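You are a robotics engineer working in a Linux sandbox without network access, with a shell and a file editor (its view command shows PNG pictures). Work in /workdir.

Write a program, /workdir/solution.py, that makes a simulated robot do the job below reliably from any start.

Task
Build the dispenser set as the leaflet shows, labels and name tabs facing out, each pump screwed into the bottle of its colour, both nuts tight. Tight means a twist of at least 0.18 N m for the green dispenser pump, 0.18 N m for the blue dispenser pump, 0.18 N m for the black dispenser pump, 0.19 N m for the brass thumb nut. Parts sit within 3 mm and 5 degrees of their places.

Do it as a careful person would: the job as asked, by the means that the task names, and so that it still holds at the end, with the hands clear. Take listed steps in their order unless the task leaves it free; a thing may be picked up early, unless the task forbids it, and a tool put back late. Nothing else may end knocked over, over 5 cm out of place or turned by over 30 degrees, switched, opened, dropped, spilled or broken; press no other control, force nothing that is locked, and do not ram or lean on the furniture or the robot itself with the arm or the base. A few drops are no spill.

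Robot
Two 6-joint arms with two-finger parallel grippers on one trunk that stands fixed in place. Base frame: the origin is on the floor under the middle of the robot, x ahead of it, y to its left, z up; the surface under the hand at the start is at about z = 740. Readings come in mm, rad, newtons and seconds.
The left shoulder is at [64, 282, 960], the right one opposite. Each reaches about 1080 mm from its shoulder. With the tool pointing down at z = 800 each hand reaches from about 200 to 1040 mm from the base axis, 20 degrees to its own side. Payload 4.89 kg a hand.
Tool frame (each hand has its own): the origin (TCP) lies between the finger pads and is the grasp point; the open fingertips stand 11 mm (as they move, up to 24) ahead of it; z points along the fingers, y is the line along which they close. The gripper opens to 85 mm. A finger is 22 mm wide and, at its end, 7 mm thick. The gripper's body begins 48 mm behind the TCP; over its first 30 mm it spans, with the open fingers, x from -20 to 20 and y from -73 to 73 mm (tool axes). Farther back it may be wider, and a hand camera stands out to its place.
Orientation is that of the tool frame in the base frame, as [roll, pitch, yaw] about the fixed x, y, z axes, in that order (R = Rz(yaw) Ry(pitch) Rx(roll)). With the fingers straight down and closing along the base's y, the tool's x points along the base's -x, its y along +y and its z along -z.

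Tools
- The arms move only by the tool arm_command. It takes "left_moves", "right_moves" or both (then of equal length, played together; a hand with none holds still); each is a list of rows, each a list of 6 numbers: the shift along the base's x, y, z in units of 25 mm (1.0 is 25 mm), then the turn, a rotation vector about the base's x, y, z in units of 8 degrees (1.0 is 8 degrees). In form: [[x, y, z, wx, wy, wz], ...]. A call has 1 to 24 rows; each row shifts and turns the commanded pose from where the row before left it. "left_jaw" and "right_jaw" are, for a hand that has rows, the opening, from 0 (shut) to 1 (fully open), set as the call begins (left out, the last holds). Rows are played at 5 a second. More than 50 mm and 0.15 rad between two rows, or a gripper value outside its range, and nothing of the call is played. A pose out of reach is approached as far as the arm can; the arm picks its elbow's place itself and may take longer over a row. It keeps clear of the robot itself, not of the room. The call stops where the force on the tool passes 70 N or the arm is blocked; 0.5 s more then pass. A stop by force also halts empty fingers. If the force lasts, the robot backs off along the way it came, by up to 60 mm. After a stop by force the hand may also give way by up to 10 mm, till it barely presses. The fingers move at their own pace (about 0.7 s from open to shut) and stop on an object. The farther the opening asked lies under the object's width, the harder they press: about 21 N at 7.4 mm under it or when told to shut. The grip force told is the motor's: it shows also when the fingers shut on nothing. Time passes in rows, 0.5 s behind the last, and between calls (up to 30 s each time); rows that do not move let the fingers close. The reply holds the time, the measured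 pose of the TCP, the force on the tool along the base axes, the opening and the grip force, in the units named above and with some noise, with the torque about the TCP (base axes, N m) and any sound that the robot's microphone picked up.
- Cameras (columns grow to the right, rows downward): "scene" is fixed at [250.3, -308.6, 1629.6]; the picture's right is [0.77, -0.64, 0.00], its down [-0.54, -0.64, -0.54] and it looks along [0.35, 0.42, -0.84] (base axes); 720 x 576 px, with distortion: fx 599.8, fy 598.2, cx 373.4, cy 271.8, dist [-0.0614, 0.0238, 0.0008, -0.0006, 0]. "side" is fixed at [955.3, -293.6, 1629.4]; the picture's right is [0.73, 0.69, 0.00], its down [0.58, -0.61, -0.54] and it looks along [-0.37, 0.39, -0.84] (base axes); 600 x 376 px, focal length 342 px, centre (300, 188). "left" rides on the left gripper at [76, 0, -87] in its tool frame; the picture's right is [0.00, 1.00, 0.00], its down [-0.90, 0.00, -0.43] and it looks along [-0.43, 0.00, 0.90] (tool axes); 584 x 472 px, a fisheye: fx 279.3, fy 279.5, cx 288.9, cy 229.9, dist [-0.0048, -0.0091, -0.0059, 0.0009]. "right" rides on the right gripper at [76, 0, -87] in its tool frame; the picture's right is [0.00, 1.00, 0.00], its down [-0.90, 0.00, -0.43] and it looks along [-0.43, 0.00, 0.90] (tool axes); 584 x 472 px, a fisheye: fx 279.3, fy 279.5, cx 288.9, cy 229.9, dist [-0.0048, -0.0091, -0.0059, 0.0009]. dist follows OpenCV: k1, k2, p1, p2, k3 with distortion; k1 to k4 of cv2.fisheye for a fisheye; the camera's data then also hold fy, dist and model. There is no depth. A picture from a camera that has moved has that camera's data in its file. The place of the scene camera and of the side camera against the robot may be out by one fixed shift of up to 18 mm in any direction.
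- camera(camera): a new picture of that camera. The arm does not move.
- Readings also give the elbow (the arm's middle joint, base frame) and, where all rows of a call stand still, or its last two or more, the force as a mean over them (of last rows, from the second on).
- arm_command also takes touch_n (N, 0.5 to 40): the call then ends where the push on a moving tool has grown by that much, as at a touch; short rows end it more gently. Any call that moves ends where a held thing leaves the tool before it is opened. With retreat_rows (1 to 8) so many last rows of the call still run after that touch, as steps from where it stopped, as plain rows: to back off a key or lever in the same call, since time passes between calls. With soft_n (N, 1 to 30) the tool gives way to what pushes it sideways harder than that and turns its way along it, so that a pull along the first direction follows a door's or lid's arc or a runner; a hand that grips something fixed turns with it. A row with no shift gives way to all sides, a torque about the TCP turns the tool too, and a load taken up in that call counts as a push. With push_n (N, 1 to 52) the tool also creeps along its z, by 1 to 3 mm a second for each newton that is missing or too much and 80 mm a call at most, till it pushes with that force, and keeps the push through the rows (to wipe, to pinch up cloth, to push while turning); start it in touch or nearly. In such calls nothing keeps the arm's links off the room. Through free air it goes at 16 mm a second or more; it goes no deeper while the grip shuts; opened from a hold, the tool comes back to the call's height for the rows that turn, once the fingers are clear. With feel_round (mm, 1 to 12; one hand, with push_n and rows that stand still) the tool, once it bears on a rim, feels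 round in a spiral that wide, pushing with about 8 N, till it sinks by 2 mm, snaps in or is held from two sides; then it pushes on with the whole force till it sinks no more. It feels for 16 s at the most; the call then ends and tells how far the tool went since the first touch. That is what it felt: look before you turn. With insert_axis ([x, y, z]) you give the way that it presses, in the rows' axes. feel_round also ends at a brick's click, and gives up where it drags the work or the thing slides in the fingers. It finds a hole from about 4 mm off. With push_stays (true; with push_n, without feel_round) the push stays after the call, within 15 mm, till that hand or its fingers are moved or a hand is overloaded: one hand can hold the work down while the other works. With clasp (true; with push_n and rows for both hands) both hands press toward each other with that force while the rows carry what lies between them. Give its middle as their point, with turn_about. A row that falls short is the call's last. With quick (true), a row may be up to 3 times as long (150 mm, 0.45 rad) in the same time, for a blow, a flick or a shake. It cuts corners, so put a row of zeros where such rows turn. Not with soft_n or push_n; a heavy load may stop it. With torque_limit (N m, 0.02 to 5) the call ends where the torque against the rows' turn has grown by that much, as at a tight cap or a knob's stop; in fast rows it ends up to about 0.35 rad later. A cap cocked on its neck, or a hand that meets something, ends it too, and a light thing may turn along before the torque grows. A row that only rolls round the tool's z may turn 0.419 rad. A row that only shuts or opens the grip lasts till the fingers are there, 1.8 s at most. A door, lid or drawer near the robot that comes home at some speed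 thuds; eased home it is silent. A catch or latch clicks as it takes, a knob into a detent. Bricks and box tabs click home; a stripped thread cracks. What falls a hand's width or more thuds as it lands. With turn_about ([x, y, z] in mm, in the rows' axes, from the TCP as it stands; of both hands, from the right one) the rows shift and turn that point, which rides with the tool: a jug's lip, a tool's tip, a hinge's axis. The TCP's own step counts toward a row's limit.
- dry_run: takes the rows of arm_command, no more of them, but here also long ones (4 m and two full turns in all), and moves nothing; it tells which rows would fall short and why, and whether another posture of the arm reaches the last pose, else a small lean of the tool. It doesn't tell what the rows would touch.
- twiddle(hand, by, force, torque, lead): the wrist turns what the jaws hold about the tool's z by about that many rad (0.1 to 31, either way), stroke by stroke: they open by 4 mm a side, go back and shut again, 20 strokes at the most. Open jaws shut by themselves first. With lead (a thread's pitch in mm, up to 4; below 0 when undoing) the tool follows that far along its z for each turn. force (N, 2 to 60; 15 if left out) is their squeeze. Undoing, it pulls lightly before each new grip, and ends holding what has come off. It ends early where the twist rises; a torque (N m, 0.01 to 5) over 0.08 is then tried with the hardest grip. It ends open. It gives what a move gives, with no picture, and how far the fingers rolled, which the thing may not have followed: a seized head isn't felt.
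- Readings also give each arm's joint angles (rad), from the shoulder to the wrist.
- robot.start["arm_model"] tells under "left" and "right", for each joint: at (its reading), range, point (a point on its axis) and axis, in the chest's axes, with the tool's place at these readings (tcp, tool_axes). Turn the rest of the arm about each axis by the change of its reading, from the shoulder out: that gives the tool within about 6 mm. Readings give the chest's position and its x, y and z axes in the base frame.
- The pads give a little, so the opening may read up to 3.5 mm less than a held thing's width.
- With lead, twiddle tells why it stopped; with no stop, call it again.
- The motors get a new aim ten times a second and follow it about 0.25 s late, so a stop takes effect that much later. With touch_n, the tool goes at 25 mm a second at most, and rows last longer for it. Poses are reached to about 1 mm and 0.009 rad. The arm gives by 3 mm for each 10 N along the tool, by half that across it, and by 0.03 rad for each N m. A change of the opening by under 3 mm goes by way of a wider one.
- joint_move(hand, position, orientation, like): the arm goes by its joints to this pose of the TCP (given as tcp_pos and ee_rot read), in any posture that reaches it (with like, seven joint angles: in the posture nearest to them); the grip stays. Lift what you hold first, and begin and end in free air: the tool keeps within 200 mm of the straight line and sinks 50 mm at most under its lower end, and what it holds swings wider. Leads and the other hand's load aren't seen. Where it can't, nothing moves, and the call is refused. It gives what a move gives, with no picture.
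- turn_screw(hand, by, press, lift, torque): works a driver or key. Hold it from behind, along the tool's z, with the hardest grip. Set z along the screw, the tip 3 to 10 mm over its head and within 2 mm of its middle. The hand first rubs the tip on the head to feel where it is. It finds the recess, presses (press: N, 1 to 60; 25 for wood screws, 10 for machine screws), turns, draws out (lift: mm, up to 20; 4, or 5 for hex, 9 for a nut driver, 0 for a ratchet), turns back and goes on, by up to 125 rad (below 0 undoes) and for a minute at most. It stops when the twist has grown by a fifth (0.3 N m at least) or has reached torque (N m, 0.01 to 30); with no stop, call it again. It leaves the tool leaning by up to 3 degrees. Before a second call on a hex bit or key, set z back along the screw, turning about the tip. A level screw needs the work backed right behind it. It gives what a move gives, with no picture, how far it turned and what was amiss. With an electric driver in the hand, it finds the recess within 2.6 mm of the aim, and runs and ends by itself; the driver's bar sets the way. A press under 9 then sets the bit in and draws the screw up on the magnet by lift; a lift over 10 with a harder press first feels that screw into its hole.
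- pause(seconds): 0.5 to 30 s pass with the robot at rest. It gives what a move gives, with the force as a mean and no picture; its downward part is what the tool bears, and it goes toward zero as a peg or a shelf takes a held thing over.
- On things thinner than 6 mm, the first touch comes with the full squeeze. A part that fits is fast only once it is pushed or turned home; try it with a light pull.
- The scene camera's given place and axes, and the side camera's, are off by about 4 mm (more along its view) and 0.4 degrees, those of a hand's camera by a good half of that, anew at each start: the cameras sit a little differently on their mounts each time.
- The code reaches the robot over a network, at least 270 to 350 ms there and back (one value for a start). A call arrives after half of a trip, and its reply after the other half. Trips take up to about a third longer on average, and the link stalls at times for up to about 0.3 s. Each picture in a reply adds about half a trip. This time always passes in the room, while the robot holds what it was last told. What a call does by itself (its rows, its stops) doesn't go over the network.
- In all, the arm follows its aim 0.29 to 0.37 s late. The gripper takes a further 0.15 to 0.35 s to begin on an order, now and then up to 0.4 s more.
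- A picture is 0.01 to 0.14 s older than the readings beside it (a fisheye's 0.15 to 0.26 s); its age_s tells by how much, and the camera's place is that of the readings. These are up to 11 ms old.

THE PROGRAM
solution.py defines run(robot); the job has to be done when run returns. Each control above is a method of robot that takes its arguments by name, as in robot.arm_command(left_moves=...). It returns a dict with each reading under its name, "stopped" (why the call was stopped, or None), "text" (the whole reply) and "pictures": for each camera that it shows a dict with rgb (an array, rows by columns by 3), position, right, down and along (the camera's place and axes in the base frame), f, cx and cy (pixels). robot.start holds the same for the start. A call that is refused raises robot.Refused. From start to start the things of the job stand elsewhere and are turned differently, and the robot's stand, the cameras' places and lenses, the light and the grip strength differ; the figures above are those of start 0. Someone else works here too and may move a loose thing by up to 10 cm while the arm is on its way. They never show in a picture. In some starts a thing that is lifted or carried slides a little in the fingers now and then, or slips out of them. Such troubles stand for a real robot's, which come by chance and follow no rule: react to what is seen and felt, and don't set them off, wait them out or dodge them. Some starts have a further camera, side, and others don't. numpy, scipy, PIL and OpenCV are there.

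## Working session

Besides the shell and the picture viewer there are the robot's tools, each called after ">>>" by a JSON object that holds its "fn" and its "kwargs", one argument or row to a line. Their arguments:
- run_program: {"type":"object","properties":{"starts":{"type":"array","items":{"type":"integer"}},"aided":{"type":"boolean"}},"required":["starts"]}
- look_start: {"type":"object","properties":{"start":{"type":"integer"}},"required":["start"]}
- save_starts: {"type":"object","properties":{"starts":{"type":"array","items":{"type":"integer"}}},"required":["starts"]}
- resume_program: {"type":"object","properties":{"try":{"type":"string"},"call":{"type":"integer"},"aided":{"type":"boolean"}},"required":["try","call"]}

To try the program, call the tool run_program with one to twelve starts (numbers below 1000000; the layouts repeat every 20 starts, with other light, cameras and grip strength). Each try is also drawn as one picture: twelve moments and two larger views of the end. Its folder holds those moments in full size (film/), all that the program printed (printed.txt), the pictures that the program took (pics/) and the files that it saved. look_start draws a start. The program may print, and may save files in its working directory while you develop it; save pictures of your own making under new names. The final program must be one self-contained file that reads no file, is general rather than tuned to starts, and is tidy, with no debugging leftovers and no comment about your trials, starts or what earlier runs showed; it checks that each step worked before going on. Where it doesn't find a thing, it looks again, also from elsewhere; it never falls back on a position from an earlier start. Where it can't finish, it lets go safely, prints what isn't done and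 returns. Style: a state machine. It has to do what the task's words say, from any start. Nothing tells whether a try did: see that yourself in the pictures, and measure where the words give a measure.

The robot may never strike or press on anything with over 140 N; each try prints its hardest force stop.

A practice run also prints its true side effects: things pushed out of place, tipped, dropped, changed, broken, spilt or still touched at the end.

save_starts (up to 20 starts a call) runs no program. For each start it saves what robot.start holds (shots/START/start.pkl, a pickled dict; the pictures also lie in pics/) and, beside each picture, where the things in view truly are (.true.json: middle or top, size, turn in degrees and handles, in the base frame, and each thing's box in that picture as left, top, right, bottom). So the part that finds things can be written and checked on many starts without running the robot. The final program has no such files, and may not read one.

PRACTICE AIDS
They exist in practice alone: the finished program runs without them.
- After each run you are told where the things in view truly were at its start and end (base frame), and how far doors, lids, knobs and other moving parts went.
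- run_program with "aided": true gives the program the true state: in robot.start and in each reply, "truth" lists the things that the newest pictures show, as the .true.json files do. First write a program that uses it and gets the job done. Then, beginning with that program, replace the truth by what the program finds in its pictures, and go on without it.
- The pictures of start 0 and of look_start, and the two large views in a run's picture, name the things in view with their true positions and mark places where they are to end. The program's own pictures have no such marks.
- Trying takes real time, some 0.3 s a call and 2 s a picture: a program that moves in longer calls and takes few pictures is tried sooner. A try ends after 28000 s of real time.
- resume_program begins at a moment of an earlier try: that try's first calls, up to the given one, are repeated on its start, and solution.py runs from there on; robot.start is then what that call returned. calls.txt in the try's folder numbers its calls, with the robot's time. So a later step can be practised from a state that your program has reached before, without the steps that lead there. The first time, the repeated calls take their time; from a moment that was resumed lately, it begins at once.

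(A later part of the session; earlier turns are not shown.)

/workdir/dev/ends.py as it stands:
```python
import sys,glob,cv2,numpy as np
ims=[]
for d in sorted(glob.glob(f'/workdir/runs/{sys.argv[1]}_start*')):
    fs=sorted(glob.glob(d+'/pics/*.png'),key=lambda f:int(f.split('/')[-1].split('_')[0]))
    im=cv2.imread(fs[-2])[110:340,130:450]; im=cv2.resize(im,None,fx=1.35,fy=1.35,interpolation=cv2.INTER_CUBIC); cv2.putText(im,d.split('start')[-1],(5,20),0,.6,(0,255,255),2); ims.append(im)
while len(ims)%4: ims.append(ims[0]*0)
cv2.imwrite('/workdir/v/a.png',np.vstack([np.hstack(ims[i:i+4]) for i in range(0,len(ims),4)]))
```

>>> {"fn": "run_program", "kwargs": {
  "starts": [854,855,856,857,858,859,860,861,862,863,864,865]
}}

```text
start 854: the program ran to its end; ended at 1804 s after 884 calls; force stops 0; side effects: none; picture: runs/040_start854/film.png
truly, at the start (base frame, mm): body wash bottle middle [723.0, 188.0, 804.0], turned -1.0 degrees; green name tab middle [464.0, 79.0, 759.0], turned -94.0 degrees; conditioner bottle middle [606.0, 220.0, 804.0], turned 111.0 degrees; blue name tab middle [504.0, 77.0, 759.0], turned -94.0 degrees; lotion bottle middle [681.0, 96.0, 804.0], turned -2.0 degrees; black name tab middle [424.0, 82.0, 759.0], turned -94.0 degrees; locking bar middle [473.0, -152.0, 756.0], turned -92.0 degrees; drip trough middle [371.0, -102.0, 748.0], turned -99.0 degrees; green dispenser pump middle [661.0, -380.0, 811.0], turned -90.0 degrees; blue dispenser pump middle [521.0, -379.0, 811.0], turned -90.0 degrees; black dispenser pump middle [591.0, -380.0, 811.0], turned -90.0 degrees; brass thumb nut middle [348.0, -433.0, 747.0], turned 93.0 degrees; brass thumb nut middle [526.0, -507.0, 747.0], turned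 -162.0 degrees; black dispenser pump head middle [591.0, -385.0, 896.0], slid to -0.0 (shut 0.0, open 11.0); green dispenser pump head middle [661.0, -385.0, 896.0], slid to -0.0 (shut 0.0, open 11.0); blue dispenser pump head middle [521.0, -385.0, 896.0], slid to -0.0 (shut 0.0, open 11.0)
truly, at the end (base frame, mm): body wash bottle middle [633.0, -28.0, 810.0], turned -90.0 degrees; green name tab middle [556.0, -29.0, 776.0], turned -90.0 degrees; conditioner bottle middle [633.0, -99.0, 810.0], turned -90.0 degrees; blue name tab middle [556.0, -101.0, 776.0], turned -90.0 degrees; lotion bottle middle [634.0, -171.0, 810.0], turned -91.0 degrees; black name tab middle [556.0, -173.0, 776.0], turned -90.0 degrees; locking bar middle [633.0, -101.0, 856.0], turned -90.0 degrees; drip trough middle [588.0, -100.0, 774.0], turned -90.0 degrees; green dispenser pump middle [633.0, -28.0, 817.0], turned -89.0 degrees; blue dispenser pump middle [633.0, -99.0, 817.0], turned -90.0 degrees; black dispenser pump middle [634.0, -171.0, 817.0], turned -89.0 degrees; brass thumb nut middle [634.0, 28.0, 865.0], turned 114.0 degrees; brass thumb nut middle [634.0, -228.0, 865.0], turned -158.0 degrees; switch module middle [440.0, -580.0, 757.0], turned -87.0 degrees; lock cover middle [410.0, 710.0, 754.0], turned -89.0 degrees; thumb turn middle [505.0, 590.0, 754.0], turned -82.0 degrees
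truly, parts that move: black dispenser pump head slides from 0 (shut) to 11 (open) mm: -0 at the start, -0 to -0 on the way, -0 at the end; green dispenser pump head slides from 0 (shut) to 11 (open) mm: -0 at the start, -0 to -0 on the way, -0 at the end; blue dispenser pump head slides from 0 (shut) to 11 (open) mm: -0 at the start, -0 to -0 on the way, -0 at the end
The dispenser set is built.

start 855: the program ran to its end; ended at 1712 s after 813 calls; force stops 0; side effects: none; picture: runs/040_start855/film.png
truly, at the start (base frame, mm): body wash bottle middle [786.0, 234.0, 804.0], turned -30.0 degrees; green name tab middle [556.0, 219.0, 759.0], turned -64.0 degrees; conditioner bottle middle [811.0, 370.0, 804.0], turned -87.0 degrees; blue name tab middle [592.0, 237.0, 759.0], turned -64.0 degrees; lotion bottle middle [668.0, 325.0, 804.0], turned -6.0 degrees; black name tab middle [520.0, 202.0, 759.0], turned -64.0 degrees; locking bar middle [612.0, -15.0, 756.0], turned -93.0 degrees; drip trough middle [520.0, 32.0, 748.0], turned -82.0 degrees; green dispenser pump middle [805.0, -271.0, 811.0], turned -86.0 degrees; blue dispenser pump middle [665.0, -281.0, 811.0], turned -86.0 degrees; black dispenser pump middle [735.0, -276.0, 811.0], turned -86.0 degrees; brass thumb nut middle [532.0, -250.0, 747.0], turned -166.0 degrees; brass thumb nut middle [544.0, -368.0, 747.0], turned -144.0 degrees; blue dispenser pump head middle [666.0, -286.0, 896.0], slid to -0.0 (shut 0.0, open 11.0); black dispenser pump head middle [736.0, -281.0, 896.0], slid to -0.0 (shut 0.0, open 11.0); green dispenser pump head middle [805.0, -276.0, 896.0], slid to -0.0 (shut 0.0, open 11.0)
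truly, at the end (base frame, mm): body wash bottle middle [784.0, 73.0, 810.0], turned -90.0 degrees; green name tab middle [707.0, 72.0, 776.0], turned -91.0 degrees; conditioner bottle middle [785.0, -1.0, 810.0], turned -90.0 degrees; blue name tab middle [707.0, 0.0, 776.0], turned -90.0 degrees; lotion bottle middle [785.0, -72.0, 810.0], turned -89.0 degrees; black name tab middle [706.0, -72.0, 776.0], turned -90.0 degrees; locking bar middle [784.0, 0.0, 856.0], turned -90.0 degrees; drip trough middle [737.0, 0.0, 774.0], turned -90.0 degrees; green dispenser pump middle [784.0, 73.0, 817.0], turned -91.0 degrees; blue dispenser pump middle [785.0, -1.0, 817.0], turned -89.0 degrees; black dispenser pump middle [785.0, -72.0, 817.0], turned -87.0 degrees; brass thumb nut middle [785.0, 128.0, 865.0], turned -148.0 degrees; brass thumb nut middle [785.0, -128.0, 865.0], turned -148.0 degrees; grid frame middle [565.0, -655.0, 754.0], turned -90.0 degrees; card reader middle [545.0, 510.0, 747.0], turned -94.0 degrees; frame rest middle [565.0, -655.0, 746.0], turned -90.0 degrees
truly, parts that move: blue dispenser pump head slides from 0 (shut) to 11 (open) mm: -0 at the start, -0 to -0 on the way, -0 at the end; black dispenser pump head slides from 0 (shut) to 11 (open) mm: -0 at the start, -0 to -0 on the way, -0 at the end; green dispenser pump head slides from 0 (shut) to 11 (open) mm: -0 at the start, -0 to -0 on the way, -0 at the end
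PICK: the blue name tab is not where it was
The dispenser set is built.

start 856: the program ran to its end; ended at 1984 s after 924 calls; force stops 0; side effects: none; picture: runs/040_start856/film.png
truly, at the start (base frame, mm): body wash bottle middle [626.0, 367.0, 804.0], turned -11.0 degrees; green name tab middle [548.0, 240.0, 759.0], turned -96.0 degrees; conditioner bottle middle [738.0, 333.0, 804.0], turned -74.0 degrees; blue name tab middle [587.0, 236.0, 759.0], turned -96.0 degrees; lotion bottle middle [699.0, 204.0, 804.0], turned -99.0 degrees; black name tab middle [508.0, 244.0, 759.0], turned -96.0 degrees; locking bar middle [572.0, 7.0, 756.0], turned -87.0 degrees; drip trough middle [494.0, 26.0, 748.0], turned -88.0 degrees; green dispenser pump middle [750.0, -268.0, 811.0], turned -88.0 degrees; blue dispenser pump middle [610.0, -272.0, 811.0], turned -88.0 degrees; black dispenser pump middle [680.0, -270.0, 811.0], turned -88.0 degrees; brass thumb nut middle [464.0, -152.0, 747.0], turned 74.0 degrees; brass thumb nut middle [565.0, -362.0, 747.0], turned -170.0 degrees; blue dispenser pump head middle [610.0, -278.0, 896.0], slid to -0.0 (shut 0.0, open 11.0); black dispenser pump head middle [680.0, -275.0, 896.0], slid to -0.0 (shut 0.0, open 11.0); green dispenser pump head middle [750.0, -273.0, 896.0], slid to -0.0 (shut 0.0, open 11.0)
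truly, at the end (base frame, mm): body wash bottle middle [735.0, 73.0, 810.0], turned -91.0 degrees; green name tab middle [657.0, 72.0, 776.0], turned -89.0 degrees; conditioner bottle middle [735.0, 1.0, 810.0], turned -90.0 degrees; blue name tab middle [657.0, 0.0, 776.0], turned -90.0 degrees; lotion bottle middle [736.0, -72.0, 810.0], turned -90.0 degrees; black name tab middle [657.0, -72.0, 776.0], turned -90.0 degrees; locking bar middle [734.0, 1.0, 856.0], turned -90.0 degrees; drip trough middle [688.0, 0.0, 774.0], turned -90.0 degrees; green dispenser pump middle [735.0, 73.0, 817.0], turned -91.0 degrees; blue dispenser pump middle [735.0, 1.0, 817.0], turned -89.0 degrees; black dispenser pump middle [736.0, -72.0, 817.0], turned -89.0 degrees; brass thumb nut middle [735.0, 128.0, 865.0], turned 77.0 degrees; brass thumb nut middle [735.0, -128.0, 865.0], turned 168.0 degrees; grid frame middle [515.0, -655.0, 754.0], turned -90.0 degrees; card reader middle [495.0, 510.0, 747.0], turned -94.0 degrees; frame rest middle [515.0, -655.0, 746.0], turned -90.0 degrees
truly, parts that move: blue dispenser pump head slides from 0 (shut) to 11 (open) mm: -0 at the start, -0 to -0 on the way, -0 at the end; black dispenser pump head slides from 0 (shut) to 11 (open) mm: -0 at the start, -0 to -0 on the way, -0 at the end; green dispenser pump head slides from 0 (shut) to 11 (open) mm: -0 at the start, -0 to -0 on the way, -0 at the end
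PLACE: the right arm was stopped in row 15 (right hand): the held thing left the tool
PLACE: the blue name tab does not go in
The dispenser set is built.

start 857: the program ran to its end; ended at 1756 s after 794 calls; force stops 0; side effects: none; picture: runs/040_start857/film.png
truly, at the start (base frame, mm): body wash bottle middle [551.0, 364.0, 804.0], turned 71.0 degrees; green name tab middle [675.0, 305.0, 759.0], turned -103.0 degrees; conditioner bottle middle [833.0, 333.0, 804.0], turned 49.0 degrees; blue name tab middle [714.0, 296.0, 759.0], turned -103.0 degrees; lotion bottle middle [733.0, 437.0, 804.0], turned 160.0 degrees; black name tab middle [636.0, 314.0, 759.0], turned -103.0 degrees; locking bar middle [627.0, 66.0, 756.0], turned -85.0 degrees; drip trough middle [531.0, 61.0, 748.0], turned -80.0 degrees; green dispenser pump middle [772.0, -231.0, 811.0], turned -89.0 degrees; blue dispenser pump middle [633.0, -233.0, 811.0], turned -89.0 degrees; black dispenser pump middle [702.0, -232.0, 811.0], turned -89.0 degrees; brass thumb nut middle [633.0, -330.0, 747.0], turned 33.0 degrees; brass thumb nut middle [627.0, -141.0, 747.0], turned -63.0 degrees; blue dispenser pump head middle [633.0, -239.0, 896.0], slid to -0.0 (shut 0.0, open 11.0); black dispenser pump head middle [703.0, -238.0, 896.0], slid to -0.0 (shut 0.0, open 11.0); green dispenser pump head middle [773.0, -236.0, 896.0], slid to -0.0 (shut 0.0, open 11.0)
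truly, at the end (base frame, mm): body wash bottle middle [785.0, 122.0, 810.0], turned -90.0 degrees; green name tab middle [707.0, 122.0, 776.0], turned -90.0 degrees; conditioner bottle middle [785.0, 49.0, 810.0], turned -90.0 degrees; blue name tab middle [707.0, 50.0, 776.0], turned -90.0 degrees; lotion bottle middle [785.0, -23.0, 810.0], turned -90.0 degrees; black name tab middle [707.0, -23.0, 776.0], turned -90.0 degrees; locking bar middle [785.0, 49.0, 856.0], turned -90.0 degrees; drip trough middle [738.0, 49.0, 774.0], turned -90.0 degrees; green dispenser pump middle [785.0, 122.0, 817.0], turned -89.0 degrees; blue dispenser pump middle [785.0, 49.0, 817.0], turned -89.0 degrees; black dispenser pump middle [785.0, -23.0, 817.0], turned -90.0 degrees; brass thumb nut middle [785.0, -78.0, 865.0], turned 69.0 degrees; brass thumb nut middle [785.0, 178.0, 865.0], turned -60.0 degrees; grid frame middle [565.0, -605.0, 754.0], turned -90.0 degrees; card reader middle [545.0, 560.0, 747.0], turned -94.0 degrees; frame rest middle [565.0, -605.0, 746.0], turned -90.0 degrees
truly, parts that move: blue dispenser pump head slides from 0 (shut) to 11 (open) mm: -0 at the start, -0 to -0 on the way, -0 at the end; black dispenser pump head slides from 0 (shut) to 11 (open) mm: -0 at the start, -0 to -0 on the way, -0 at the end; green dispenser pump head slides from 0 (shut) to 11 (open) mm: -0 at the start, -0 to -0 on the way, -0 at the end
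The dispenser set is built.

start 858: the program ran to its end; ended at 1560 s after 736 calls; force stops 0; side effects: none; picture: runs/040_start858/film.png
truly, at the start (base frame, mm): body wash bottle middle [672.0, 297.0, 804.0], turned 98.0 degrees; green name tab middle [548.0, 360.0, 759.0], turned -104.0 degrees; conditioner bottle middle [732.0, 347.0, 804.0], turned -176.0 degrees; blue name tab middle [586.0, 350.0, 759.0], turned -104.0 degrees; lotion bottle middle [738.0, 454.0, 804.0], turned 95.0 degrees; black name tab middle [509.0, 370.0, 759.0], turned -104.0 degrees; locking bar middle [514.0, 95.0, 756.0], turned -99.0 degrees; drip trough middle [410.0, 97.0, 748.0], turned -89.0 degrees; green dispenser pump middle [685.0, -187.0, 811.0], turned -89.0 degrees; blue dispenser pump middle [545.0, -189.0, 811.0], turned -89.0 degrees; black dispenser pump middle [615.0, -188.0, 811.0], turned -89.0 degrees; brass thumb nut middle [443.0, -188.0, 747.0], turned 179.0 degrees; brass thumb nut middle [507.0, -331.0, 747.0], turned 2.0 degrees; blue dispenser pump head middle [545.0, -194.0, 896.0], slid to -0.0 (shut 0.0, open 11.0); black dispenser pump head middle [615.0, -193.0, 896.0], slid to -0.0 (shut 0.0, open 11.0); green dispenser pump head middle [685.0, -192.0, 896.0], slid to -0.0 (shut 0.0, open 11.0)
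truly, at the end (base frame, mm): body wash bottle middle [685.0, 173.0, 810.0], turned -90.0 degrees; green name tab middle [607.0, 172.0, 776.0], turned -90.0 degrees; conditioner bottle middle [685.0, 100.0, 810.0], turned -90.0 degrees; blue name tab middle [606.0, 101.0, 776.0], turned -90.0 degrees; lotion bottle middle [685.0, 28.0, 810.0], turned -90.0 degrees; black name tab middle [607.0, 28.0, 776.0], turned -90.0 degrees; locking bar middle [685.0, 101.0, 856.0], turned -90.0 degrees; drip trough middle [638.0, 101.0, 774.0], turned -90.0 degrees; green dispenser pump middle [685.0, 173.0, 817.0], turned -88.0 degrees; blue dispenser pump middle [685.0, 100.0, 817.0], turned -90.0 degrees; black dispenser pump middle [685.0, 28.0, 817.0], turned -90.0 degrees; brass thumb nut middle [685.0, 228.0, 865.0], turned -169.0 degrees; brass thumb nut middle [685.0, -28.0, 865.0], turned 8.0 degrees; card reader middle [445.0, 610.0, 747.0], turned -94.0 degrees; grid frame middle [465.0, -555.0, 754.0], turned -90.0 degrees; frame rest middle [465.0, -555.0, 746.0], turned -90.0 degrees
truly, parts that move: blue dispenser pump head slides from 0 (shut) to 11 (open) mm: -0 at the start, -0 to -0 on the way, -0 at the end; black dispenser pump head slides from 0 (shut) to 11 (open) mm: -0 at the start, -0 to -0 on the way, -0 at the end; green dispenser pump head slides from 0 (shut) to 11 (open) mm: -0 at the start, -0 to -0 on the way, -0 at the end
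PICK: the right nut is not where it was
The dispenser set is built.

start 859: the program ran to its end; ended at 1617 s after 739 calls; force stops 0; side effects: none; picture: runs/040_start859/film.png
truly, at the start (base frame, mm): body wash bottle middle [774.0, 163.0, 804.0], turned 118.0 degrees; green name tab middle [531.0, 173.0, 759.0], turned -80.0 degrees; conditioner bottle middle [674.0, 261.0, 804.0], turned 33.0 degrees; blue name tab middle [571.0, 180.0, 759.0], turned -80.0 degrees; lotion bottle middle [816.0, 235.0, 804.0], turned 96.0 degrees; black name tab middle [492.0, 166.0, 759.0], turned -80.0 degrees; locking bar middle [564.0, -58.0, 756.0], turned -101.0 degrees; drip trough middle [477.0, -46.0, 748.0], turned 89.0 degrees; green dispenser pump middle [779.0, -329.0, 811.0], turned -88.0 degrees; blue dispenser pump middle [640.0, -334.0, 811.0], turned -88.0 degrees; black dispenser pump middle [710.0, -332.0, 811.0], turned -88.0 degrees; brass thumb nut middle [482.0, -330.0, 747.0], turned 49.0 degrees; brass thumb nut middle [518.0, -246.0, 747.0], turned 9.0 degrees; blue dispenser pump head middle [640.0, -340.0, 896.0], slid to -0.0 (shut 0.0, open 11.0); black dispenser pump head middle [710.0, -337.0, 896.0], slid to -0.0 (shut 0.0, open 11.0); green dispenser pump head middle [780.0, -335.0, 896.0], slid to -0.0 (shut 0.0, open 11.0)
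truly, at the end (base frame, mm): body wash bottle middle [735.0, 23.0, 810.0], turned -90.0 degrees; green name tab middle [657.0, 23.0, 776.0], turned -90.0 degrees; conditioner bottle middle [735.0, -49.0, 810.0], turned -90.0 degrees; blue name tab middle [657.0, -50.0, 776.0], turned -90.0 degrees; lotion bottle middle [735.0, -121.0, 810.0], turned -90.0 degrees; black name tab middle [657.0, -122.0, 776.0], turned -89.0 degrees; locking bar middle [735.0, -49.0, 856.0], turned -90.0 degrees; drip trough middle [688.0, -50.0, 774.0], turned 90.0 degrees; green dispenser pump middle [735.0, 23.0, 817.0], turned -89.0 degrees; blue dispenser pump middle [735.0, -49.0, 817.0], turned -94.0 degrees; black dispenser pump middle [735.0, -121.0, 817.0], turned -89.0 degrees; brass thumb nut middle [735.0, -178.0, 865.0], turned 38.0 degrees; brass thumb nut middle [735.0, 78.0, 865.0], turned 4.0 degrees; grid frame middle [515.0, -705.0, 754.0], turned -90.0 degrees; switch module middle [540.0, -530.0, 757.0], turned -87.0 degrees; frame rest middle [515.0, -705.0, 746.0], turned -90.0 degrees
truly, parts that move: blue dispenser pump head slides from 0 (shut) to 11 (open) mm: -0 at the start, -0 to -0 on the way, -0 at the end; black dispenser pump head slides from 0 (shut) to 11 (open) mm: -0 at the start, -0 to -0 on the way, -0 at the end; green dispenser pump head slides from 0 (shut) to 11 (open) mm: -0 at the start, -0 to -0 on the way, -0 at the end
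The dispenser set is built.

start 860: the program ran to its end; ended at 2283 s after 1056 calls; force stops 0; side effects: none; picture: runs/040_start860/film.png
truly, at the start (base frame, mm): body wash bottle middle [555.0, 344.0, 804.0], turned 147.0 degrees; green name tab middle [676.0, 257.0, 759.0], turned -114.0 degrees; conditioner bottle middle [835.0, 181.0, 804.0], turned 178.0 degrees; blue name tab middle [713.0, 241.0, 759.0], turned -114.0 degrees; lotion bottle middle [662.0, 379.0, 804.0], turned 29.0 degrees; black name tab middle [639.0, 273.0, 759.0], turned -114.0 degrees; locking bar middle [615.0, -60.0, 756.0], turned -95.0 degrees; drip trough middle [527.0, 10.0, 748.0], turned -88.0 degrees; green dispenser pump middle [794.0, -272.0, 811.0], turned -91.0 degrees; blue dispenser pump middle [654.0, -270.0, 811.0], turned -91.0 degrees; black dispenser pump middle [724.0, -271.0, 811.0], turned -91.0 degrees; brass thumb nut middle [759.0, -187.0, 747.0], turned 107.0 degrees; brass thumb nut middle [522.0, -139.0, 747.0], turned 124.0 degrees; blue dispenser pump head middle [654.0, -275.0, 896.0], slid to -0.0 (shut 0.0, open 11.0); tab block middle [676.0, 257.0, 747.0], turned -114.0 degrees; black dispenser pump head middle [724.0, -276.0, 896.0], slid to -0.0 (shut 0.0, open 11.0)
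truly, at the end (base frame, mm): body wash bottle middle [785.0, 72.0, 810.0], turned -90.0 degrees; green name tab middle [707.0, 71.0, 776.0], turned -91.0 degrees; conditioner bottle middle [785.0, 1.0, 810.0], turned -91.0 degrees; blue name tab middle [707.0, -1.0, 776.0], turned -90.0 degrees; lotion bottle middle [785.0, -72.0, 810.0], turned -90.0 degrees; black name tab middle [706.0, -71.0, 776.0], turned -90.0 degrees; locking bar middle [784.0, -1.0, 856.0], turned -90.0 degrees; drip trough middle [737.0, -1.0, 774.0], turned -90.0 degrees; green dispenser pump middle [785.0, 72.0, 817.0], turned -89.0 degrees; blue dispenser pump middle [785.0, 1.0, 817.0], turned -92.0 degrees; black dispenser pump middle [785.0, -72.0, 817.0], turned -90.0 degrees; brass thumb nut middle [785.0, 128.0, 865.0], turned -156.0 degrees; brass thumb nut middle [785.0, -128.0, 865.0], turned 86.0 degrees; grid frame middle [565.0, -655.0, 754.0], turned -90.0 degrees; card reader middle [545.0, 510.0, 747.0], turned -94.0 degrees; frame rest middle [565.0, -655.0, 746.0], turned -90.0 degrees
truly, parts that move: blue dispenser pump head slides from 0 (shut) to 11 (open) mm: -0 at the start, -0 to -0 on the way, -0 at the end; black dispenser pump head slides from 0 (shut) to 11 (open) mm: -0 at the start, -0 to -0 on the way, -0 at the end; green dispenser pump head slides from 0 (shut) to 11 (open) mm: -0 at the start, -0 to -0 on the way, -0 at the end
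PICK: the left nut is not where it was
PICK: the fingers met something over the left nut
PLACE: the drip trough has swung in the fingers
PLACE: the drip trough does not go in
PLACE: the drip trough has swung in the fingers
The dispenser set is built.

start 861: the program ran to its end; ended at 1647 s after 770 calls; force stops 0; side effects: none; picture: runs/040_start861/film.png
truly, at the start (base frame, mm): body wash bottle middle [362.0, 115.0, 804.0], turned -117.0 degrees; green name tab middle [501.0, 217.0, 759.0], turned -104.0 degrees; conditioner bottle middle [691.0, 212.0, 804.0], turned -123.0 degrees; blue name tab middle [539.0, 208.0, 759.0], turned -104.0 degrees; lotion bottle middle [514.0, 315.0, 804.0], turned -3.0 degrees; black name tab middle [462.0, 227.0, 759.0], turned -104.0 degrees; locking bar middle [520.0, -2.0, 756.0], turned -82.0 degrees; drip trough middle [433.0, -3.0, 748.0], turned -91.0 degrees; green dispenser pump middle [680.0, -326.0, 811.0], turned -89.0 degrees; blue dispenser pump middle [540.0, -328.0, 811.0], turned -89.0 degrees; black dispenser pump middle [610.0, -327.0, 811.0], turned -89.0 degrees; brass thumb nut middle [431.0, -328.0, 747.0], turned -21.0 degrees; brass thumb nut middle [512.0, -229.0, 747.0], turned -96.0 degrees; green dispenser pump head middle [680.0, -331.0, 896.0], slid to -0.0 (shut 0.0, open 11.0); black dispenser pump head middle [610.0, -332.0, 896.0], slid to -0.0 (shut 0.0, open 11.0); blue dispenser pump head middle [540.0, -333.0, 896.0], slid to -0.0 (shut 0.0, open 11.0)
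truly, at the end (base frame, mm): body wash bottle middle [685.0, 72.0, 810.0], turned -90.0 degrees; green name tab middle [607.0, 71.0, 776.0], turned -90.0 degrees; conditioner bottle middle [685.0, -1.0, 810.0], turned -90.0 degrees; blue name tab middle [607.0, -1.0, 776.0], turned -90.0 degrees; lotion bottle middle [684.0, -72.0, 810.0], turned -90.0 degrees; black name tab middle [607.0, -73.0, 776.0], turned -90.0 degrees; locking bar middle [685.0, 1.0, 856.0], turned -90.0 degrees; drip trough middle [637.0, -1.0, 774.0], turned -90.0 degrees; green dispenser pump middle [685.0, 72.0, 817.0], turned -88.0 degrees; blue dispenser pump middle [685.0, -1.0, 817.0], turned -89.0 degrees; black dispenser pump middle [684.0, -72.0, 817.0], turned -88.0 degrees; brass thumb nut middle [685.0, -128.0, 865.0], turned -29.0 degrees; brass thumb nut middle [685.0, 128.0, 865.0], turned -95.0 degrees; grid frame middle [465.0, -655.0, 754.0], turned -90.0 degrees; card reader middle [445.0, 510.0, 747.0], turned -94.0 degrees; frame rest middle [465.0, -655.0, 746.0], turned -90.0 degrees
truly, parts that move: green dispenser pump head slides from 0 (shut) to 11 (open) mm: -0 at the start, -0 to -0 on the way, -0 at the end; black dispenser pump head slides from 0 (shut) to 11 (open) mm: -0 at the start, -0 to -0 on the way, -0 at the end; blue dispenser pump head slides from 0 (shut) to 11 (open) mm: -0 at the start, -0 to -0 on the way, -0 at the end
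PICK: the black bottle is not where it was
The dispenser set is built.

start 862: the program ran to its end; ended at 1696 s after 806 calls; force stops 0; side effects: none; picture: runs/040_start862/film.png
truly, at the start (base frame, mm): body wash bottle middle [618.0, 308.0, 804.0], turned 120.0 degrees; green name tab middle [543.0, 217.0, 759.0], turned -90.0 degrees; conditioner bottle middle [744.0, 342.0, 804.0], turned -115.0 degrees; blue name tab middle [583.0, 217.0, 759.0], turned -90.0 degrees; lotion bottle middle [736.0, 217.0, 804.0], turned -38.0 degrees; black name tab middle [503.0, 217.0, 759.0], turned -90.0 degrees; locking bar middle [627.0, 0.0, 756.0], turned -88.0 degrees; drip trough middle [534.0, -31.0, 748.0], turned -89.0 degrees; green dispenser pump middle [862.0, -287.0, 811.0], turned -88.0 degrees; blue dispenser pump middle [722.0, -293.0, 811.0], turned -88.0 degrees; black dispenser pump middle [792.0, -290.0, 811.0], turned -88.0 degrees; brass thumb nut middle [616.0, -234.0, 747.0], turned 153.0 degrees; brass thumb nut middle [614.0, -407.0, 747.0], turned 84.0 degrees; blue dispenser pump head middle [722.0, -298.0, 896.0], slid to -0.0 (shut 0.0, open 11.0); black dispenser pump head middle [792.0, -295.0, 896.0], slid to -0.0 (shut 0.0, open 11.0); tab block middle [543.0, 217.0, 747.0], turned -90.0 degrees
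truly, at the end (base frame, mm): body wash bottle middle [784.0, 71.0, 810.0], turned -91.0 degrees; green name tab middle [706.0, 72.0, 776.0], turned -91.0 degrees; conditioner bottle middle [783.0, -1.0, 810.0], turned -91.0 degrees; blue name tab middle [706.0, 0.0, 776.0], turned -91.0 degrees; lotion bottle middle [783.0, -73.0, 810.0], turned -92.0 degrees; black name tab middle [705.0, -72.0, 776.0], turned -90.0 degrees; locking bar middle [784.0, -1.0, 856.0], turned -91.0 degrees; drip trough middle [736.0, 0.0, 774.0], turned -91.0 degrees; green dispenser pump middle [784.0, 71.0, 817.0], turned -88.0 degrees; blue dispenser pump middle [783.0, -1.0, 817.0], turned -92.0 degrees; black dispenser pump middle [783.0, -73.0, 817.0], turned -92.0 degrees; brass thumb nut middle [785.0, 127.0, 865.0], turned 166.0 degrees; brass thumb nut middle [782.0, -129.0, 865.0], turned 82.0 degrees; grid frame middle [565.0, -655.0, 754.0], turned -90.0 degrees; card reader middle [545.0, 510.0, 747.0], turned -94.0 degrees; frame rest middle [565.0, -655.0, 746.0], turned -90.0 degrees
truly, parts that move: blue dispenser pump head slides from 0 (shut) to 11 (open) mm: -0 at the start, -0 to -0 on the way, -0 at the end; black dispenser pump head slides from 0 (shut) to 11 (open) mm: -0 at the start, -0 to -0 on the way, -0 at the end; green dispenser pump head slides from 0 (shut) to 11 (open) mm: -0 at the start, -0 to -0 on the way, -0 at the end
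The dispenser set is built.

start 863: the program ran to its end; ended at 1617 s after 786 calls; force stops 0; side effects: none; picture: runs/040_start863/film.png
truly, at the start (base frame, mm): body wash bottle middle [613.0, 442.0, 804.0], turned -28.0 degrees; green name tab middle [574.0, 302.0, 759.0], turned -86.0 degrees; conditioner bottle middle [832.0, 434.0, 804.0], turned -37.0 degrees; blue name tab middle [614.0, 304.0, 759.0], turned -86.0 degrees; lotion bottle middle [737.0, 446.0, 804.0], turned 17.0 degrees; black name tab middle [535.0, 299.0, 759.0], turned -86.0 degrees; locking bar middle [644.0, 87.0, 756.0], turned -90.0 degrees; drip trough middle [563.0, 79.0, 748.0], turned -90.0 degrees; green dispenser pump middle [793.0, -164.0, 811.0], turned -90.0 degrees; blue dispenser pump middle [653.0, -165.0, 811.0], turned -90.0 degrees; black dispenser pump middle [723.0, -164.0, 811.0], turned -90.0 degrees; brass thumb nut middle [525.0, -171.0, 747.0], turned -2.0 degrees; brass thumb nut middle [544.0, -72.0, 747.0], turned 74.0 degrees; blue dispenser pump head middle [654.0, -170.0, 896.0], slid to -0.0 (shut 0.0, open 11.0); black dispenser pump head middle [723.0, -170.0, 896.0], slid to -0.0 (shut 0.0, open 11.0); tab block middle [574.0, 302.0, 747.0], turned -86.0 degrees
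truly, at the end (base frame, mm): body wash bottle middle [785.0, 172.0, 810.0], turned -90.0 degrees; green name tab middle [707.0, 172.0, 776.0], turned -90.0 degrees; conditioner bottle middle [785.0, 99.0, 810.0], turned -90.0 degrees; blue name tab middle [706.0, 100.0, 776.0], turned -90.0 degrees; lotion bottle middle [784.0, 28.0, 810.0], turned -91.0 degrees; black name tab middle [707.0, 28.0, 776.0], turned -91.0 degrees; locking bar middle [784.0, 99.0, 856.0], turned -90.0 degrees; drip trough middle [737.0, 100.0, 774.0], turned -90.0 degrees; green dispenser pump middle [785.0, 172.0, 817.0], turned -90.0 degrees; blue dispenser pump middle [785.0, 99.0, 817.0], turned -90.0 degrees; black dispenser pump middle [784.0, 28.0, 817.0], turned -92.0 degrees; brass thumb nut middle [784.0, -28.0, 865.0], turned -18.0 degrees; brass thumb nut middle [785.0, 228.0, 865.0], turned 74.0 degrees; card reader middle [545.0, 610.0, 747.0], turned -94.0 degrees; grid frame middle [565.0, -555.0, 754.0], turned -90.0 degrees; frame rest middle [565.0, -555.0, 746.0], turned -90.0 degrees
truly, parts that move: blue dispenser pump head slides from 0 (shut) to 11 (open) mm: -0 at the start, -0 to -0 on the way, -0 at the end; black dispenser pump head slides from 0 (shut) to 11 (open) mm: -0 at the start, -0 to -0 on the way, -0 at the end; green dispenser pump head slides from 0 (shut) to 11 (open) mm: -0 at the start, -0 to -0 on the way, -0 at the end
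The dispenser set is built.

start 864: the program ran to its end; ended at 1740 s after 804 calls; force stops 0; side effects: none; picture: runs/040_start864/film.png
truly, at the start (base frame, mm): body wash bottle middle [666.0, 340.0, 804.0], turned 13.0 degrees; green name tab middle [547.0, 351.0, 759.0], turned -76.0 degrees; conditioner bottle middle [753.0, 424.0, 804.0], turned -57.0 degrees; blue name tab middle [585.0, 361.0, 759.0], turned -76.0 degrees; lotion bottle middle [420.0, 447.0, 804.0], turned -22.0 degrees; black name tab middle [508.0, 341.0, 759.0], turned -76.0 degrees; locking bar middle [515.0, 91.0, 756.0], turned -82.0 degrees; drip trough middle [413.0, 132.0, 748.0], turned -95.0 degrees; green dispenser pump middle [652.0, -158.0, 811.0], turned -92.0 degrees; blue dispenser pump middle [512.0, -152.0, 811.0], turned -92.0 degrees; black dispenser pump middle [582.0, -155.0, 811.0], turned -92.0 degrees; brass thumb nut middle [424.0, -52.0, 747.0], turned 116.0 degrees; brass thumb nut middle [395.0, -112.0, 747.0], turned 2.0 degrees; blue dispenser pump head middle [512.0, -157.0, 896.0], slid to -0.0 (shut 0.0, open 11.0); black dispenser pump head middle [582.0, -160.0, 896.0], slid to -0.0 (shut 0.0, open 11.0); green dispenser pump head middle [652.0, -163.0, 896.0], slid to -0.0 (shut 0.0, open 11.0)
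truly, at the end (base frame, mm): body wash bottle middle [684.0, 171.0, 810.0], turned -90.0 degrees; green name tab middle [606.0, 172.0, 776.0], turned -90.0 degrees; conditioner bottle middle [684.0, 101.0, 810.0], turned -90.0 degrees; blue name tab middle [607.0, 99.0, 776.0], turned -90.0 degrees; lotion bottle middle [685.0, 28.0, 810.0], turned -91.0 degrees; black name tab middle [606.0, 27.0, 776.0], turned -90.0 degrees; locking bar middle [684.0, 99.0, 856.0], turned -90.0 degrees; drip trough middle [637.0, 100.0, 774.0], turned -90.0 degrees; green dispenser pump middle [684.0, 171.0, 817.0], turned -91.0 degrees; blue dispenser pump middle [684.0, 101.0, 817.0], turned -88.0 degrees; black dispenser pump middle [685.0, 28.0, 817.0], turned -88.0 degrees; brass thumb nut middle [685.0, 228.0, 865.0], turned 120.0 degrees; brass thumb nut middle [685.0, -28.0, 865.0], turned -28.0 degrees; card reader middle [445.0, 610.0, 747.0], turned -94.0 degrees; grid frame middle [465.0, -555.0, 754.0], turned -90.0 degrees; frame rest middle [465.0, -555.0, 746.0], turned -90.0 degrees
truly, parts that move: blue dispenser pump head slides from 0 (shut) to 11 (open) mm: -0 at the start, -0 to -0 on the way, -0 at the end; black dispenser pump head slides from 0 (shut) to 11 (open) mm: -0 at the start, -0 to -0 on the way, -0 at the end; green dispenser pump head slides from 0 (shut) to 11 (open) mm: -0 at the start, -0 to -0 on the way, -0 at the end
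The dispenser set is built.

start 865: the program ran to its end; ended at 1788 s after 808 calls; force stops 0; side effects: none; picture: runs/040_start865/film.png
truly, at the start (base frame, mm): body wash bottle middle [708.0, 249.0, 804.0], turned 3.0 degrees; green name tab middle [485.0, 265.0, 759.0], turned -90.0 degrees; conditioner bottle middle [744.0, 339.0, 804.0], turned -155.0 degrees; blue name tab middle [525.0, 265.0, 759.0], turned -90.0 degrees; lotion bottle middle [593.0, 291.0, 804.0], turned -109.0 degrees; black name tab middle [445.0, 265.0, 759.0], turned -90.0 degrees; locking bar middle [535.0, 43.0, 756.0], turned -92.0 degrees; drip trough middle [399.0, 103.0, 748.0], turned 87.0 degrees; green dispenser pump middle [604.0, -305.0, 811.0], turned -97.0 degrees; blue dispenser pump middle [466.0, -287.0, 811.0], turned -97.0 degrees; black dispenser pump middle [535.0, -296.0, 811.0], turned -97.0 degrees; brass thumb nut middle [440.0, -115.0, 747.0], turned 53.0 degrees; brass thumb nut middle [529.0, -136.0, 747.0], turned 116.0 degrees; green dispenser pump head middle [604.0, -310.0, 896.0], slid to -0.0 (shut 0.0, open 11.0); black dispenser pump head middle [534.0, -301.0, 896.0], slid to -0.0 (shut 0.0, open 11.0); blue dispenser pump head middle [465.0, -292.0, 896.0], slid to -0.0 (shut 0.0, open 11.0)
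truly, at the end (base frame, mm): body wash bottle middle [685.0, 123.0, 810.0], turned -90.0 degrees; green name tab middle [607.0, 122.0, 776.0], turned -90.0 degrees; conditioner bottle middle [685.0, 49.0, 810.0], turned -92.0 degrees; blue name tab middle [607.0, 49.0, 776.0], turned -90.0 degrees; lotion bottle middle [685.0, -22.0, 810.0], turned -90.0 degrees; black name tab middle [606.0, -22.0, 776.0], turned -90.0 degrees; locking bar middle [685.0, 50.0, 856.0], turned -90.0 degrees; drip trough middle [637.0, 49.0, 774.0], turned 90.0 degrees; green dispenser pump middle [685.0, 123.0, 817.0], turned -92.0 degrees; blue dispenser pump middle [685.0, 49.0, 817.0], turned -88.0 degrees; black dispenser pump middle [685.0, -22.0, 817.0], turned -93.0 degrees; brass thumb nut middle [685.0, -78.0, 865.0], turned 14.0 degrees; brass thumb nut middle [684.0, 178.0, 865.0], turned 121.0 degrees; grid frame middle [465.0, -605.0, 754.0], turned -90.0 degrees; card reader middle [445.0, 560.0, 747.0], turned -94.0 degrees; frame rest middle [465.0, -605.0, 746.0], turned -90.0 degrees
truly, parts that move: green dispenser pump head slides from 0 (shut) to 11 (open) mm: -0 at the start, -0 to -0 on the way, -0 at the end; black dispenser pump head slides from 0 (shut) to 11 (open) mm: -0 at the start, -0 to -0 on the way, -0 at the end; blue dispenser pump head slides from 0 (shut) to 11 (open) mm: -0 at the start, -0 to -0 on the way, -0 at the end
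The dispenser set is built.
```

```bash
cd /workdir && export OMP_NUM_THREADS=1 OPENBLAS_NUM_THREADS=1 && python3 dev/ends.py 040; ls runs/040_start856 | head; grep -n "left the tool" runs/040_start*/calls.txt | cut -c1-260; sed -n 1,3p runs/040_start856/calls.txt | cut -c1-300; ls runs/040_start856/pics | wc -l; cat dev/pl.py | head -30
```

```text
calls.txt
film
film.png
pics
printed.txt
solution.py
1 1.3 s pause
2 1.6 s camera
3 3.2 s pause
280
import sys,json,glob,numpy as np
d=glob.glob(f'/workdir/runs/{sys.argv[1]}_start{sys.argv[2]}')[0]
a,b=int(sys.argv[3]),int(sys.argv[4])
fs=[f for f in sorted(glob.glob(d+'/pics/*.json'),key=lambda f:int(f.split('/')[-1].split('_')[0])) if 'true' not in f and '/000_' not in f]
k=0; t0=0
for l in open(d+'/calls.txt'):
    n,t,_,what=l.split()[:4]; s=''
    if what=='camera':
        j=json.load(open(fs[k])); s=f"{fs[k].split('/')[-1][:-5]} {np.round(j['position'])} {np.round(j['along'],2)}"; k+=1
    if a<=int(n)<=b and what!='pause': print(f'{n}:{float(t)-t0:.1f}',s,end='\n' if s else '')
    t0=float(t)
```

View /workdir/v/a.png

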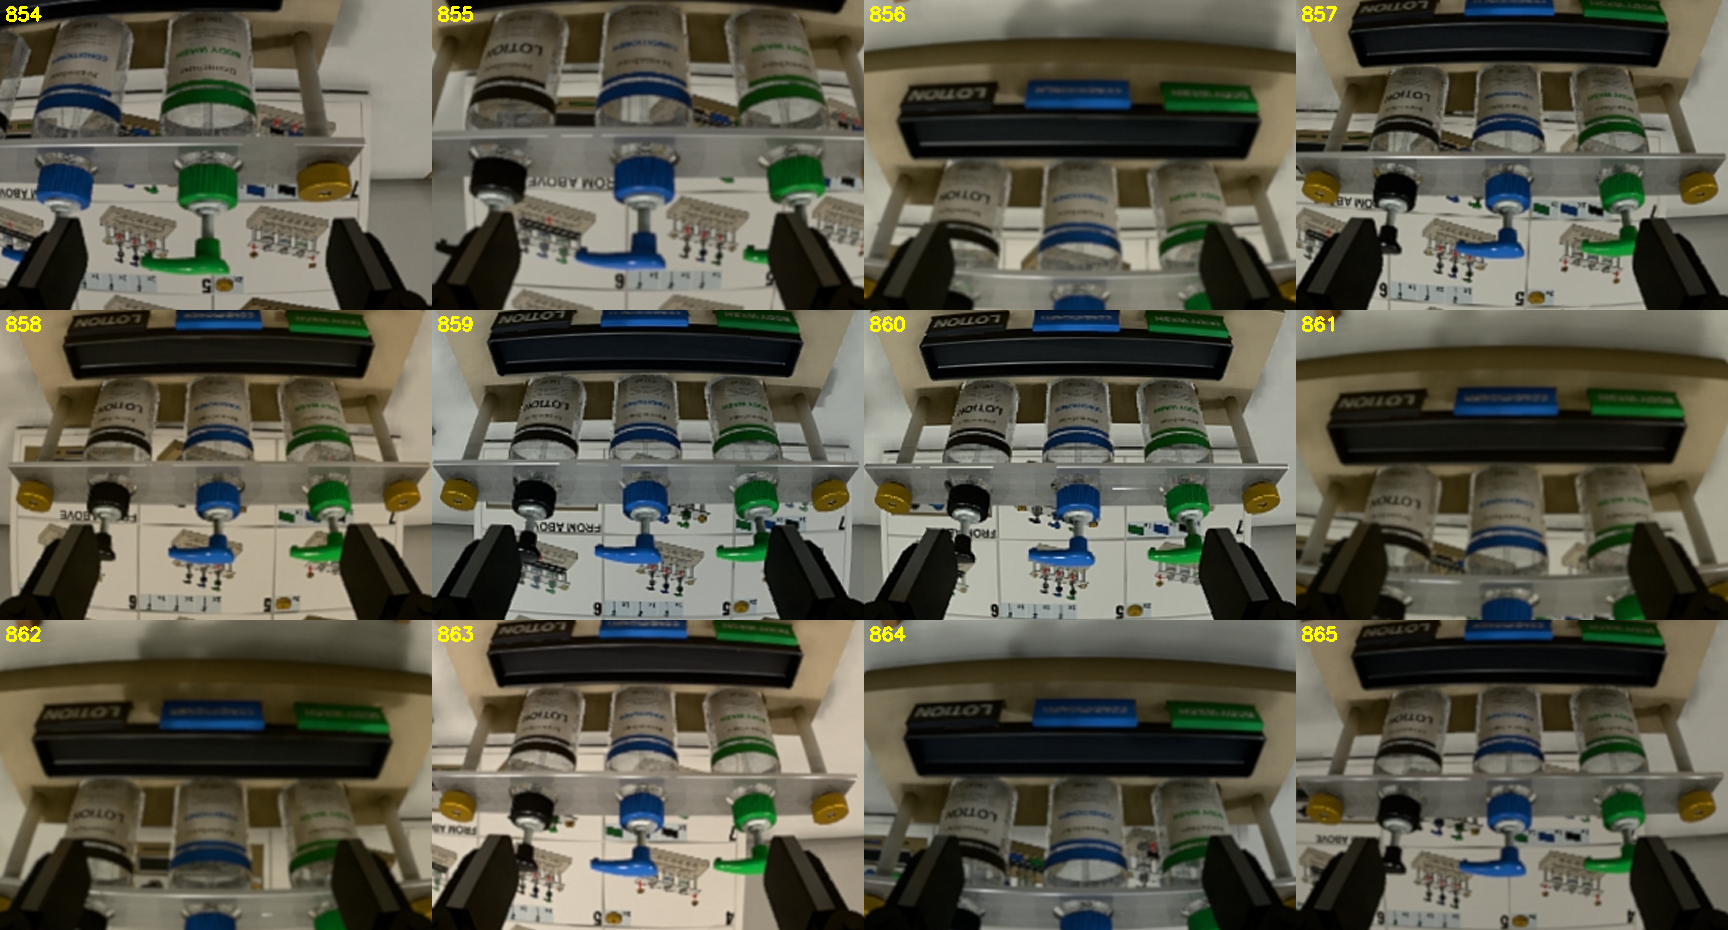

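```bash
cd /workdir && python3 dev/pl.py 040 856 60 924 | sed 's/^.*[0-9]:[0-9.]* \([0-9]*_[a-z]* \)/\1/' | cut -c1-70 | head -150 | awk '{printf "%s | ", $0; if (NR%3==0) print ""}'; cmp solution.py sol_040.py && cmp solution.py runs/040_start856/solution.py && echo "final file is the tested one"; grep -n "open(\|pickle\|truth\|imwrite" solution.py
```

```text
077_left [618.   0. 907.] [ 0.43 -0.   -0.9 ] | 081_left [672.  74. 906.] [ 0.11 -0.42 -0.9 ] | 086_left [700. 330. 978.] [-0.   -0.77 -0.64] | 
090_left [570. 205. 975.] [ 0.77 -0.   -0.64] | 093_left [697.  75. 976.] [ 0.    0.77 -0.64] | 098_left [708. 278. 999.] [-0.05 -0.42 -0.9 ] | 
108_left [734.   4. 999.] [ 0.   -0.43 -0.9 ] | 124_left [593.  12. 931.] [ 0.79 -0.46 -0.41] | 128_left [570. -71. 932.] [ 0.91 -0.   -0.41] | 
131_left [ 593. -154.  930.] [ 0.79  0.45 -0.41] | 136_left [741. 462. 976.] [-0.   -0.77 -0.63] | 139_left [610. 333. 977.] [ 0.77  0.   -0.63] | 
143_left [739. 206. 977.] [-0.    0.77 -0.64] | 147_left [715. 406. 998.] [ 0.13 -0.41 -0.9 ] | 158_left [735.  76. 997.] [ 0.   -0.43 -0.9 ] | 
167_left [592.  82. 930.] [ 0.79 -0.46 -0.42] | 170_left [571.  -0. 930.] [ 0.91 -0.01 -0.42] | 173_left [593. -82. 930.] [ 0.79  0.45 -0.42] | 
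178_left [628. 493. 978.] [-0.   -0.77 -0.64] | 181_left [497. 367. 976.] [ 0.77  0.   -0.64] | 184_left [627. 239. 976.] [ 0.    0.77 -0.63] | 
188_left [550. 381. 999.] [ 0.42 -0.08 -0.9 ] | 197_left [735. 148. 998.] [ 0.   -0.43 -0.9 ] | 210_left [591. 153. 929.] [ 0.79 -0.45 -0.42] | 
213_left [571.  71. 930.] [ 0.91  0.   -0.41] | 216_left [593. -10. 930.] [ 0.79  0.45 -0.42] | 221_left [568.  83. 889.] [ 0.02 -0.43 -0.9 ] | 
232_left [ 734.   76. 1007.] [ 0.   -0.43 -0.9 ] | 248_left [ 654.   81. 1020.] [ 0.5 -0.5 -0.7] | 251_left [ 621.    0. 1019.] [ 0.71 -0.   -0.7 ] | 
254_left [ 652.  -81. 1019.] [ 0.51  0.5  -0.7 ] | 257_left [594.  84. 930.] [ 0.79 -0.45 -0.41] | 261_left [571.  -1. 930.] [ 0.91 -0.   -0.42] | 
264_left [592. -84. 931.] [ 0.79  0.46 -0.42] | 268_left [ 404. -104.  885.] [ 0.33 -0.27 -0.9 ] | 278_left [ 661.  140. 1024.] [ 0.42 -0.08 -0.9 ] | 
288_left [ 660.  142. 1010.] [ 0.42 -0.07 -0.9 ] | 348_left [ 654.  209. 1032.] [ 0.5 -0.5 -0.7] | 351_left [ 620.  128. 1032.] [ 0.71  0.   -0.7 ] | 
354_left [ 653.   46. 1031.] [ 0.51  0.5  -0.7 ] | 358_right [ 493. -385.  888.] [ 0.4   0.14 -0.9 ] | 375_right [590.  83. 932.] [ 0.79 -0.45 -0.41] | 
379_right [571.   0. 928.] [ 0.91 -0.   -0.41] | 382_right [594. -83. 930.] [ 0.79  0.46 -0.42] | 386_right [ 487. -190. 1032.] [ 0.18 -0.51 -0.84] | 
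389_right [ 417. -291. 1034.] [ 0.54 -0.   -0.84] | 392_right [ 487. -393. 1032.] [ 0.18  0.5  -0.84] | 396_right [ 510. -239.  931.] [ 0.   -0.58 -0.82] | 
400_right [ 427. -327.  932.] [ 0.58 -0.   -0.81] | 404_right [ 509. -426.  967.] [ 0.01  0.58 -0.81] | 407_right [ 436. -315.  885.] [ 0.42 -0.07 -0.9 ] | 
416_right [ 660. -142. 1027.] [ 0.43  0.08 -0.9 ] | 429_right [ 659. -141. 1010.] [ 0.43  0.07 -0.9 ] | 502_right [ 654.  -47. 1032.] [ 0.5 -0.5 -0.7] | 
505_right [ 619. -129. 1031.] [ 0.71  0.   -0.7 ] | 508_right [ 654. -209. 1032.] [ 0.51  0.5  -0.7 ] | 512_right [ 675. -194. 1034.] [ 0.02 -0.43 -0.9 ] | 
521_right [ 728. -148. 1113.] [ 0.03  0.43 -0.9 ] | 533_right [ 729. -147. 1046.] [ 0.03  0.43 -0.9 ] | 578_right [ 654.    8. 1031.] [ 0.5 -0.5 -0.7] | 
581_right [ 621.  -73. 1031.] [ 0.71  0.   -0.7 ] | 584_right [ 653. -153. 1032.] [ 0.5   0.51 -0.7 ] | 587_right [592.  12. 930.] [ 0.79 -0.46 -0.41] | 
590_right [570. -72. 930.] [ 0.91 -0.   -0.41] | 593_right [ 592. -154.  930.] [ 0.79  0.45 -0.42] | 598_right [ 606. -200. 1035.] [ 0.02 -0.43 -0.9 ] | 
608_right [ 728.  -74. 1112.] [ 0.03  0.43 -0.9 ] | 616_right [ 731.  -75. 1045.] [ 0.03  0.43 -0.9 ] | 656_right [ 653.   81. 1031.] [ 0.5 -0.5 -0.7] | 
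659_right [ 620.    0. 1031.] [ 0.71 -0.   -0.7 ] | 662_right [ 653.  -82. 1032.] [ 0.51  0.5  -0.7 ] | 665_right [591.  81. 930.] [ 0.79 -0.45 -0.41] | 
668_right [572.   1. 931.] [ 0.91 -0.   -0.41] | 672_right [565. -99. 952.] [ 0.78  0.46 -0.42] | 676_right [ 746. -190. 1036.] [ 0.02 -0.43 -0.9 ] | 
685_right [ 730.   -2. 1112.] [ 0.03  0.43 -0.9 ] | 705_right [ 729.   -5. 1045.] [ 0.03  0.43 -0.9 ] | 744_right [ 654.  154. 1031.] [ 0.5  -0.51 -0.7 ] | 
747_right [ 619.   71. 1032.] [ 0.71  0.   -0.7 ] | 750_right [ 654.   -9. 1031.] [ 0.5   0.51 -0.7 ] | 753_right [593. 152. 927.] [ 0.79 -0.45 -0.42] | 
756_right [570.  72. 933.] [ 0.91  0.   -0.41] | 760_right [564. -25. 955.] [ 0.79  0.45 -0.41] | 764_left [385. 127. 858.] [ 0.69  0.03 -0.73] | 
775_left [580. 109. 907.] [ 0.69  0.   -0.72] | 793_left [591.  96. 969.] [ 0.51 -0.5  -0.7 ] | 796_left [574.  -1. 938.] [ 0.71 -0.   -0.7 ] | 
800_left [591. -98. 970.] [ 0.5   0.51 -0.7 ] | 804_left [432. 253. 902.] [ 0.43 -0.05 -0.9 ] | 814_left [579. -71. 930.] [ 0.43 -0.   -0.9 ] | 
825_left [576.   9. 944.] [ 0.51 -0.5  -0.7 ] | 828_left [541. -73. 944.] [ 0.71 -0.   -0.7 ] | 831_left [ 574. -151.  945.] [ 0.51  0.5  -0.7 ] | 
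835_left [512. 241. 904.] [ 0.43 -0.04 -0.9 ] | 845_left [581.   3. 930.] [ 0.43 -0.   -0.9 ] | 883_left [457.   2. 909.] [ 0.42 -0.   -0.91] | 
890_left [564.  97. 953.] [ 0.79 -0.45 -0.41] | 893_left [572.  -1. 930.] [ 0.91 -0.   -0.42] | 897_left [564. -98. 954.] [ 0.79  0.45 -0.42] | 
900_left [532. 134. 914.] [ 0.   -0.77 -0.64] | 903_left [405.   1. 916.] [ 0.78 -0.   -0.63] | 907_left [ 533. -127.  915.] [ 0.    0.77 -0.64] | 
910_left [459.   0. 899.] [ 0.43 -0.   -0.9 ] | 920_left [581.   0. 930.] [ 0.43 -0.   -0.9 ] | 931_left [576.  82. 944.] [ 0.5 -0.5 -0.7] | 
934_left [542.   0. 944.] [ 0.71  0.   -0.7 ] | 937_left [576. -82. 944.] [ 0.5   0.51 -0.7 ] | 941_left [473. 248. 906.] [ 0.43 -0.05 -0.9 ] | 
949_left [579.  71. 931.] [ 0.43  0.   -0.9 ] | 961_left [577. 153. 944.] [ 0.5  -0.51 -0.7 ] | 964_left [543.  72. 943.] [ 0.71 -0.   -0.7 ] | 
967_left [575.  -8. 944.] [ 0.5  0.5 -0.7] | 971_left [560. 101. 987.] [ 0.68 -0.47 -0.57] | 974_left [528.  -1. 985.] [ 0.82 -0.   -0.57] | 
977_left [ 561. -101.  986.] [ 0.67  0.47 -0.57] | 980_left [574.  81. 943.] [ 0.51 -0.5  -0.7 ] | 983_left [544.   0. 944.] [ 0.71 -0.   -0.7 ] | 
986_left [575. -81. 945.] [ 0.51  0.5  -0.7 ] | 922:1.9 923:5.9 924:1.2  | final file is the tested one
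1539:    def into_the_open(self, part, pose, takes):
1556:        way = self.into_the_open(part, part.pose, list(self.tight_takes(part, solids)))
2421:        self.transfer = self.bench.into_the_open(part, arm.aim @ self.hold, [take]) or take
```

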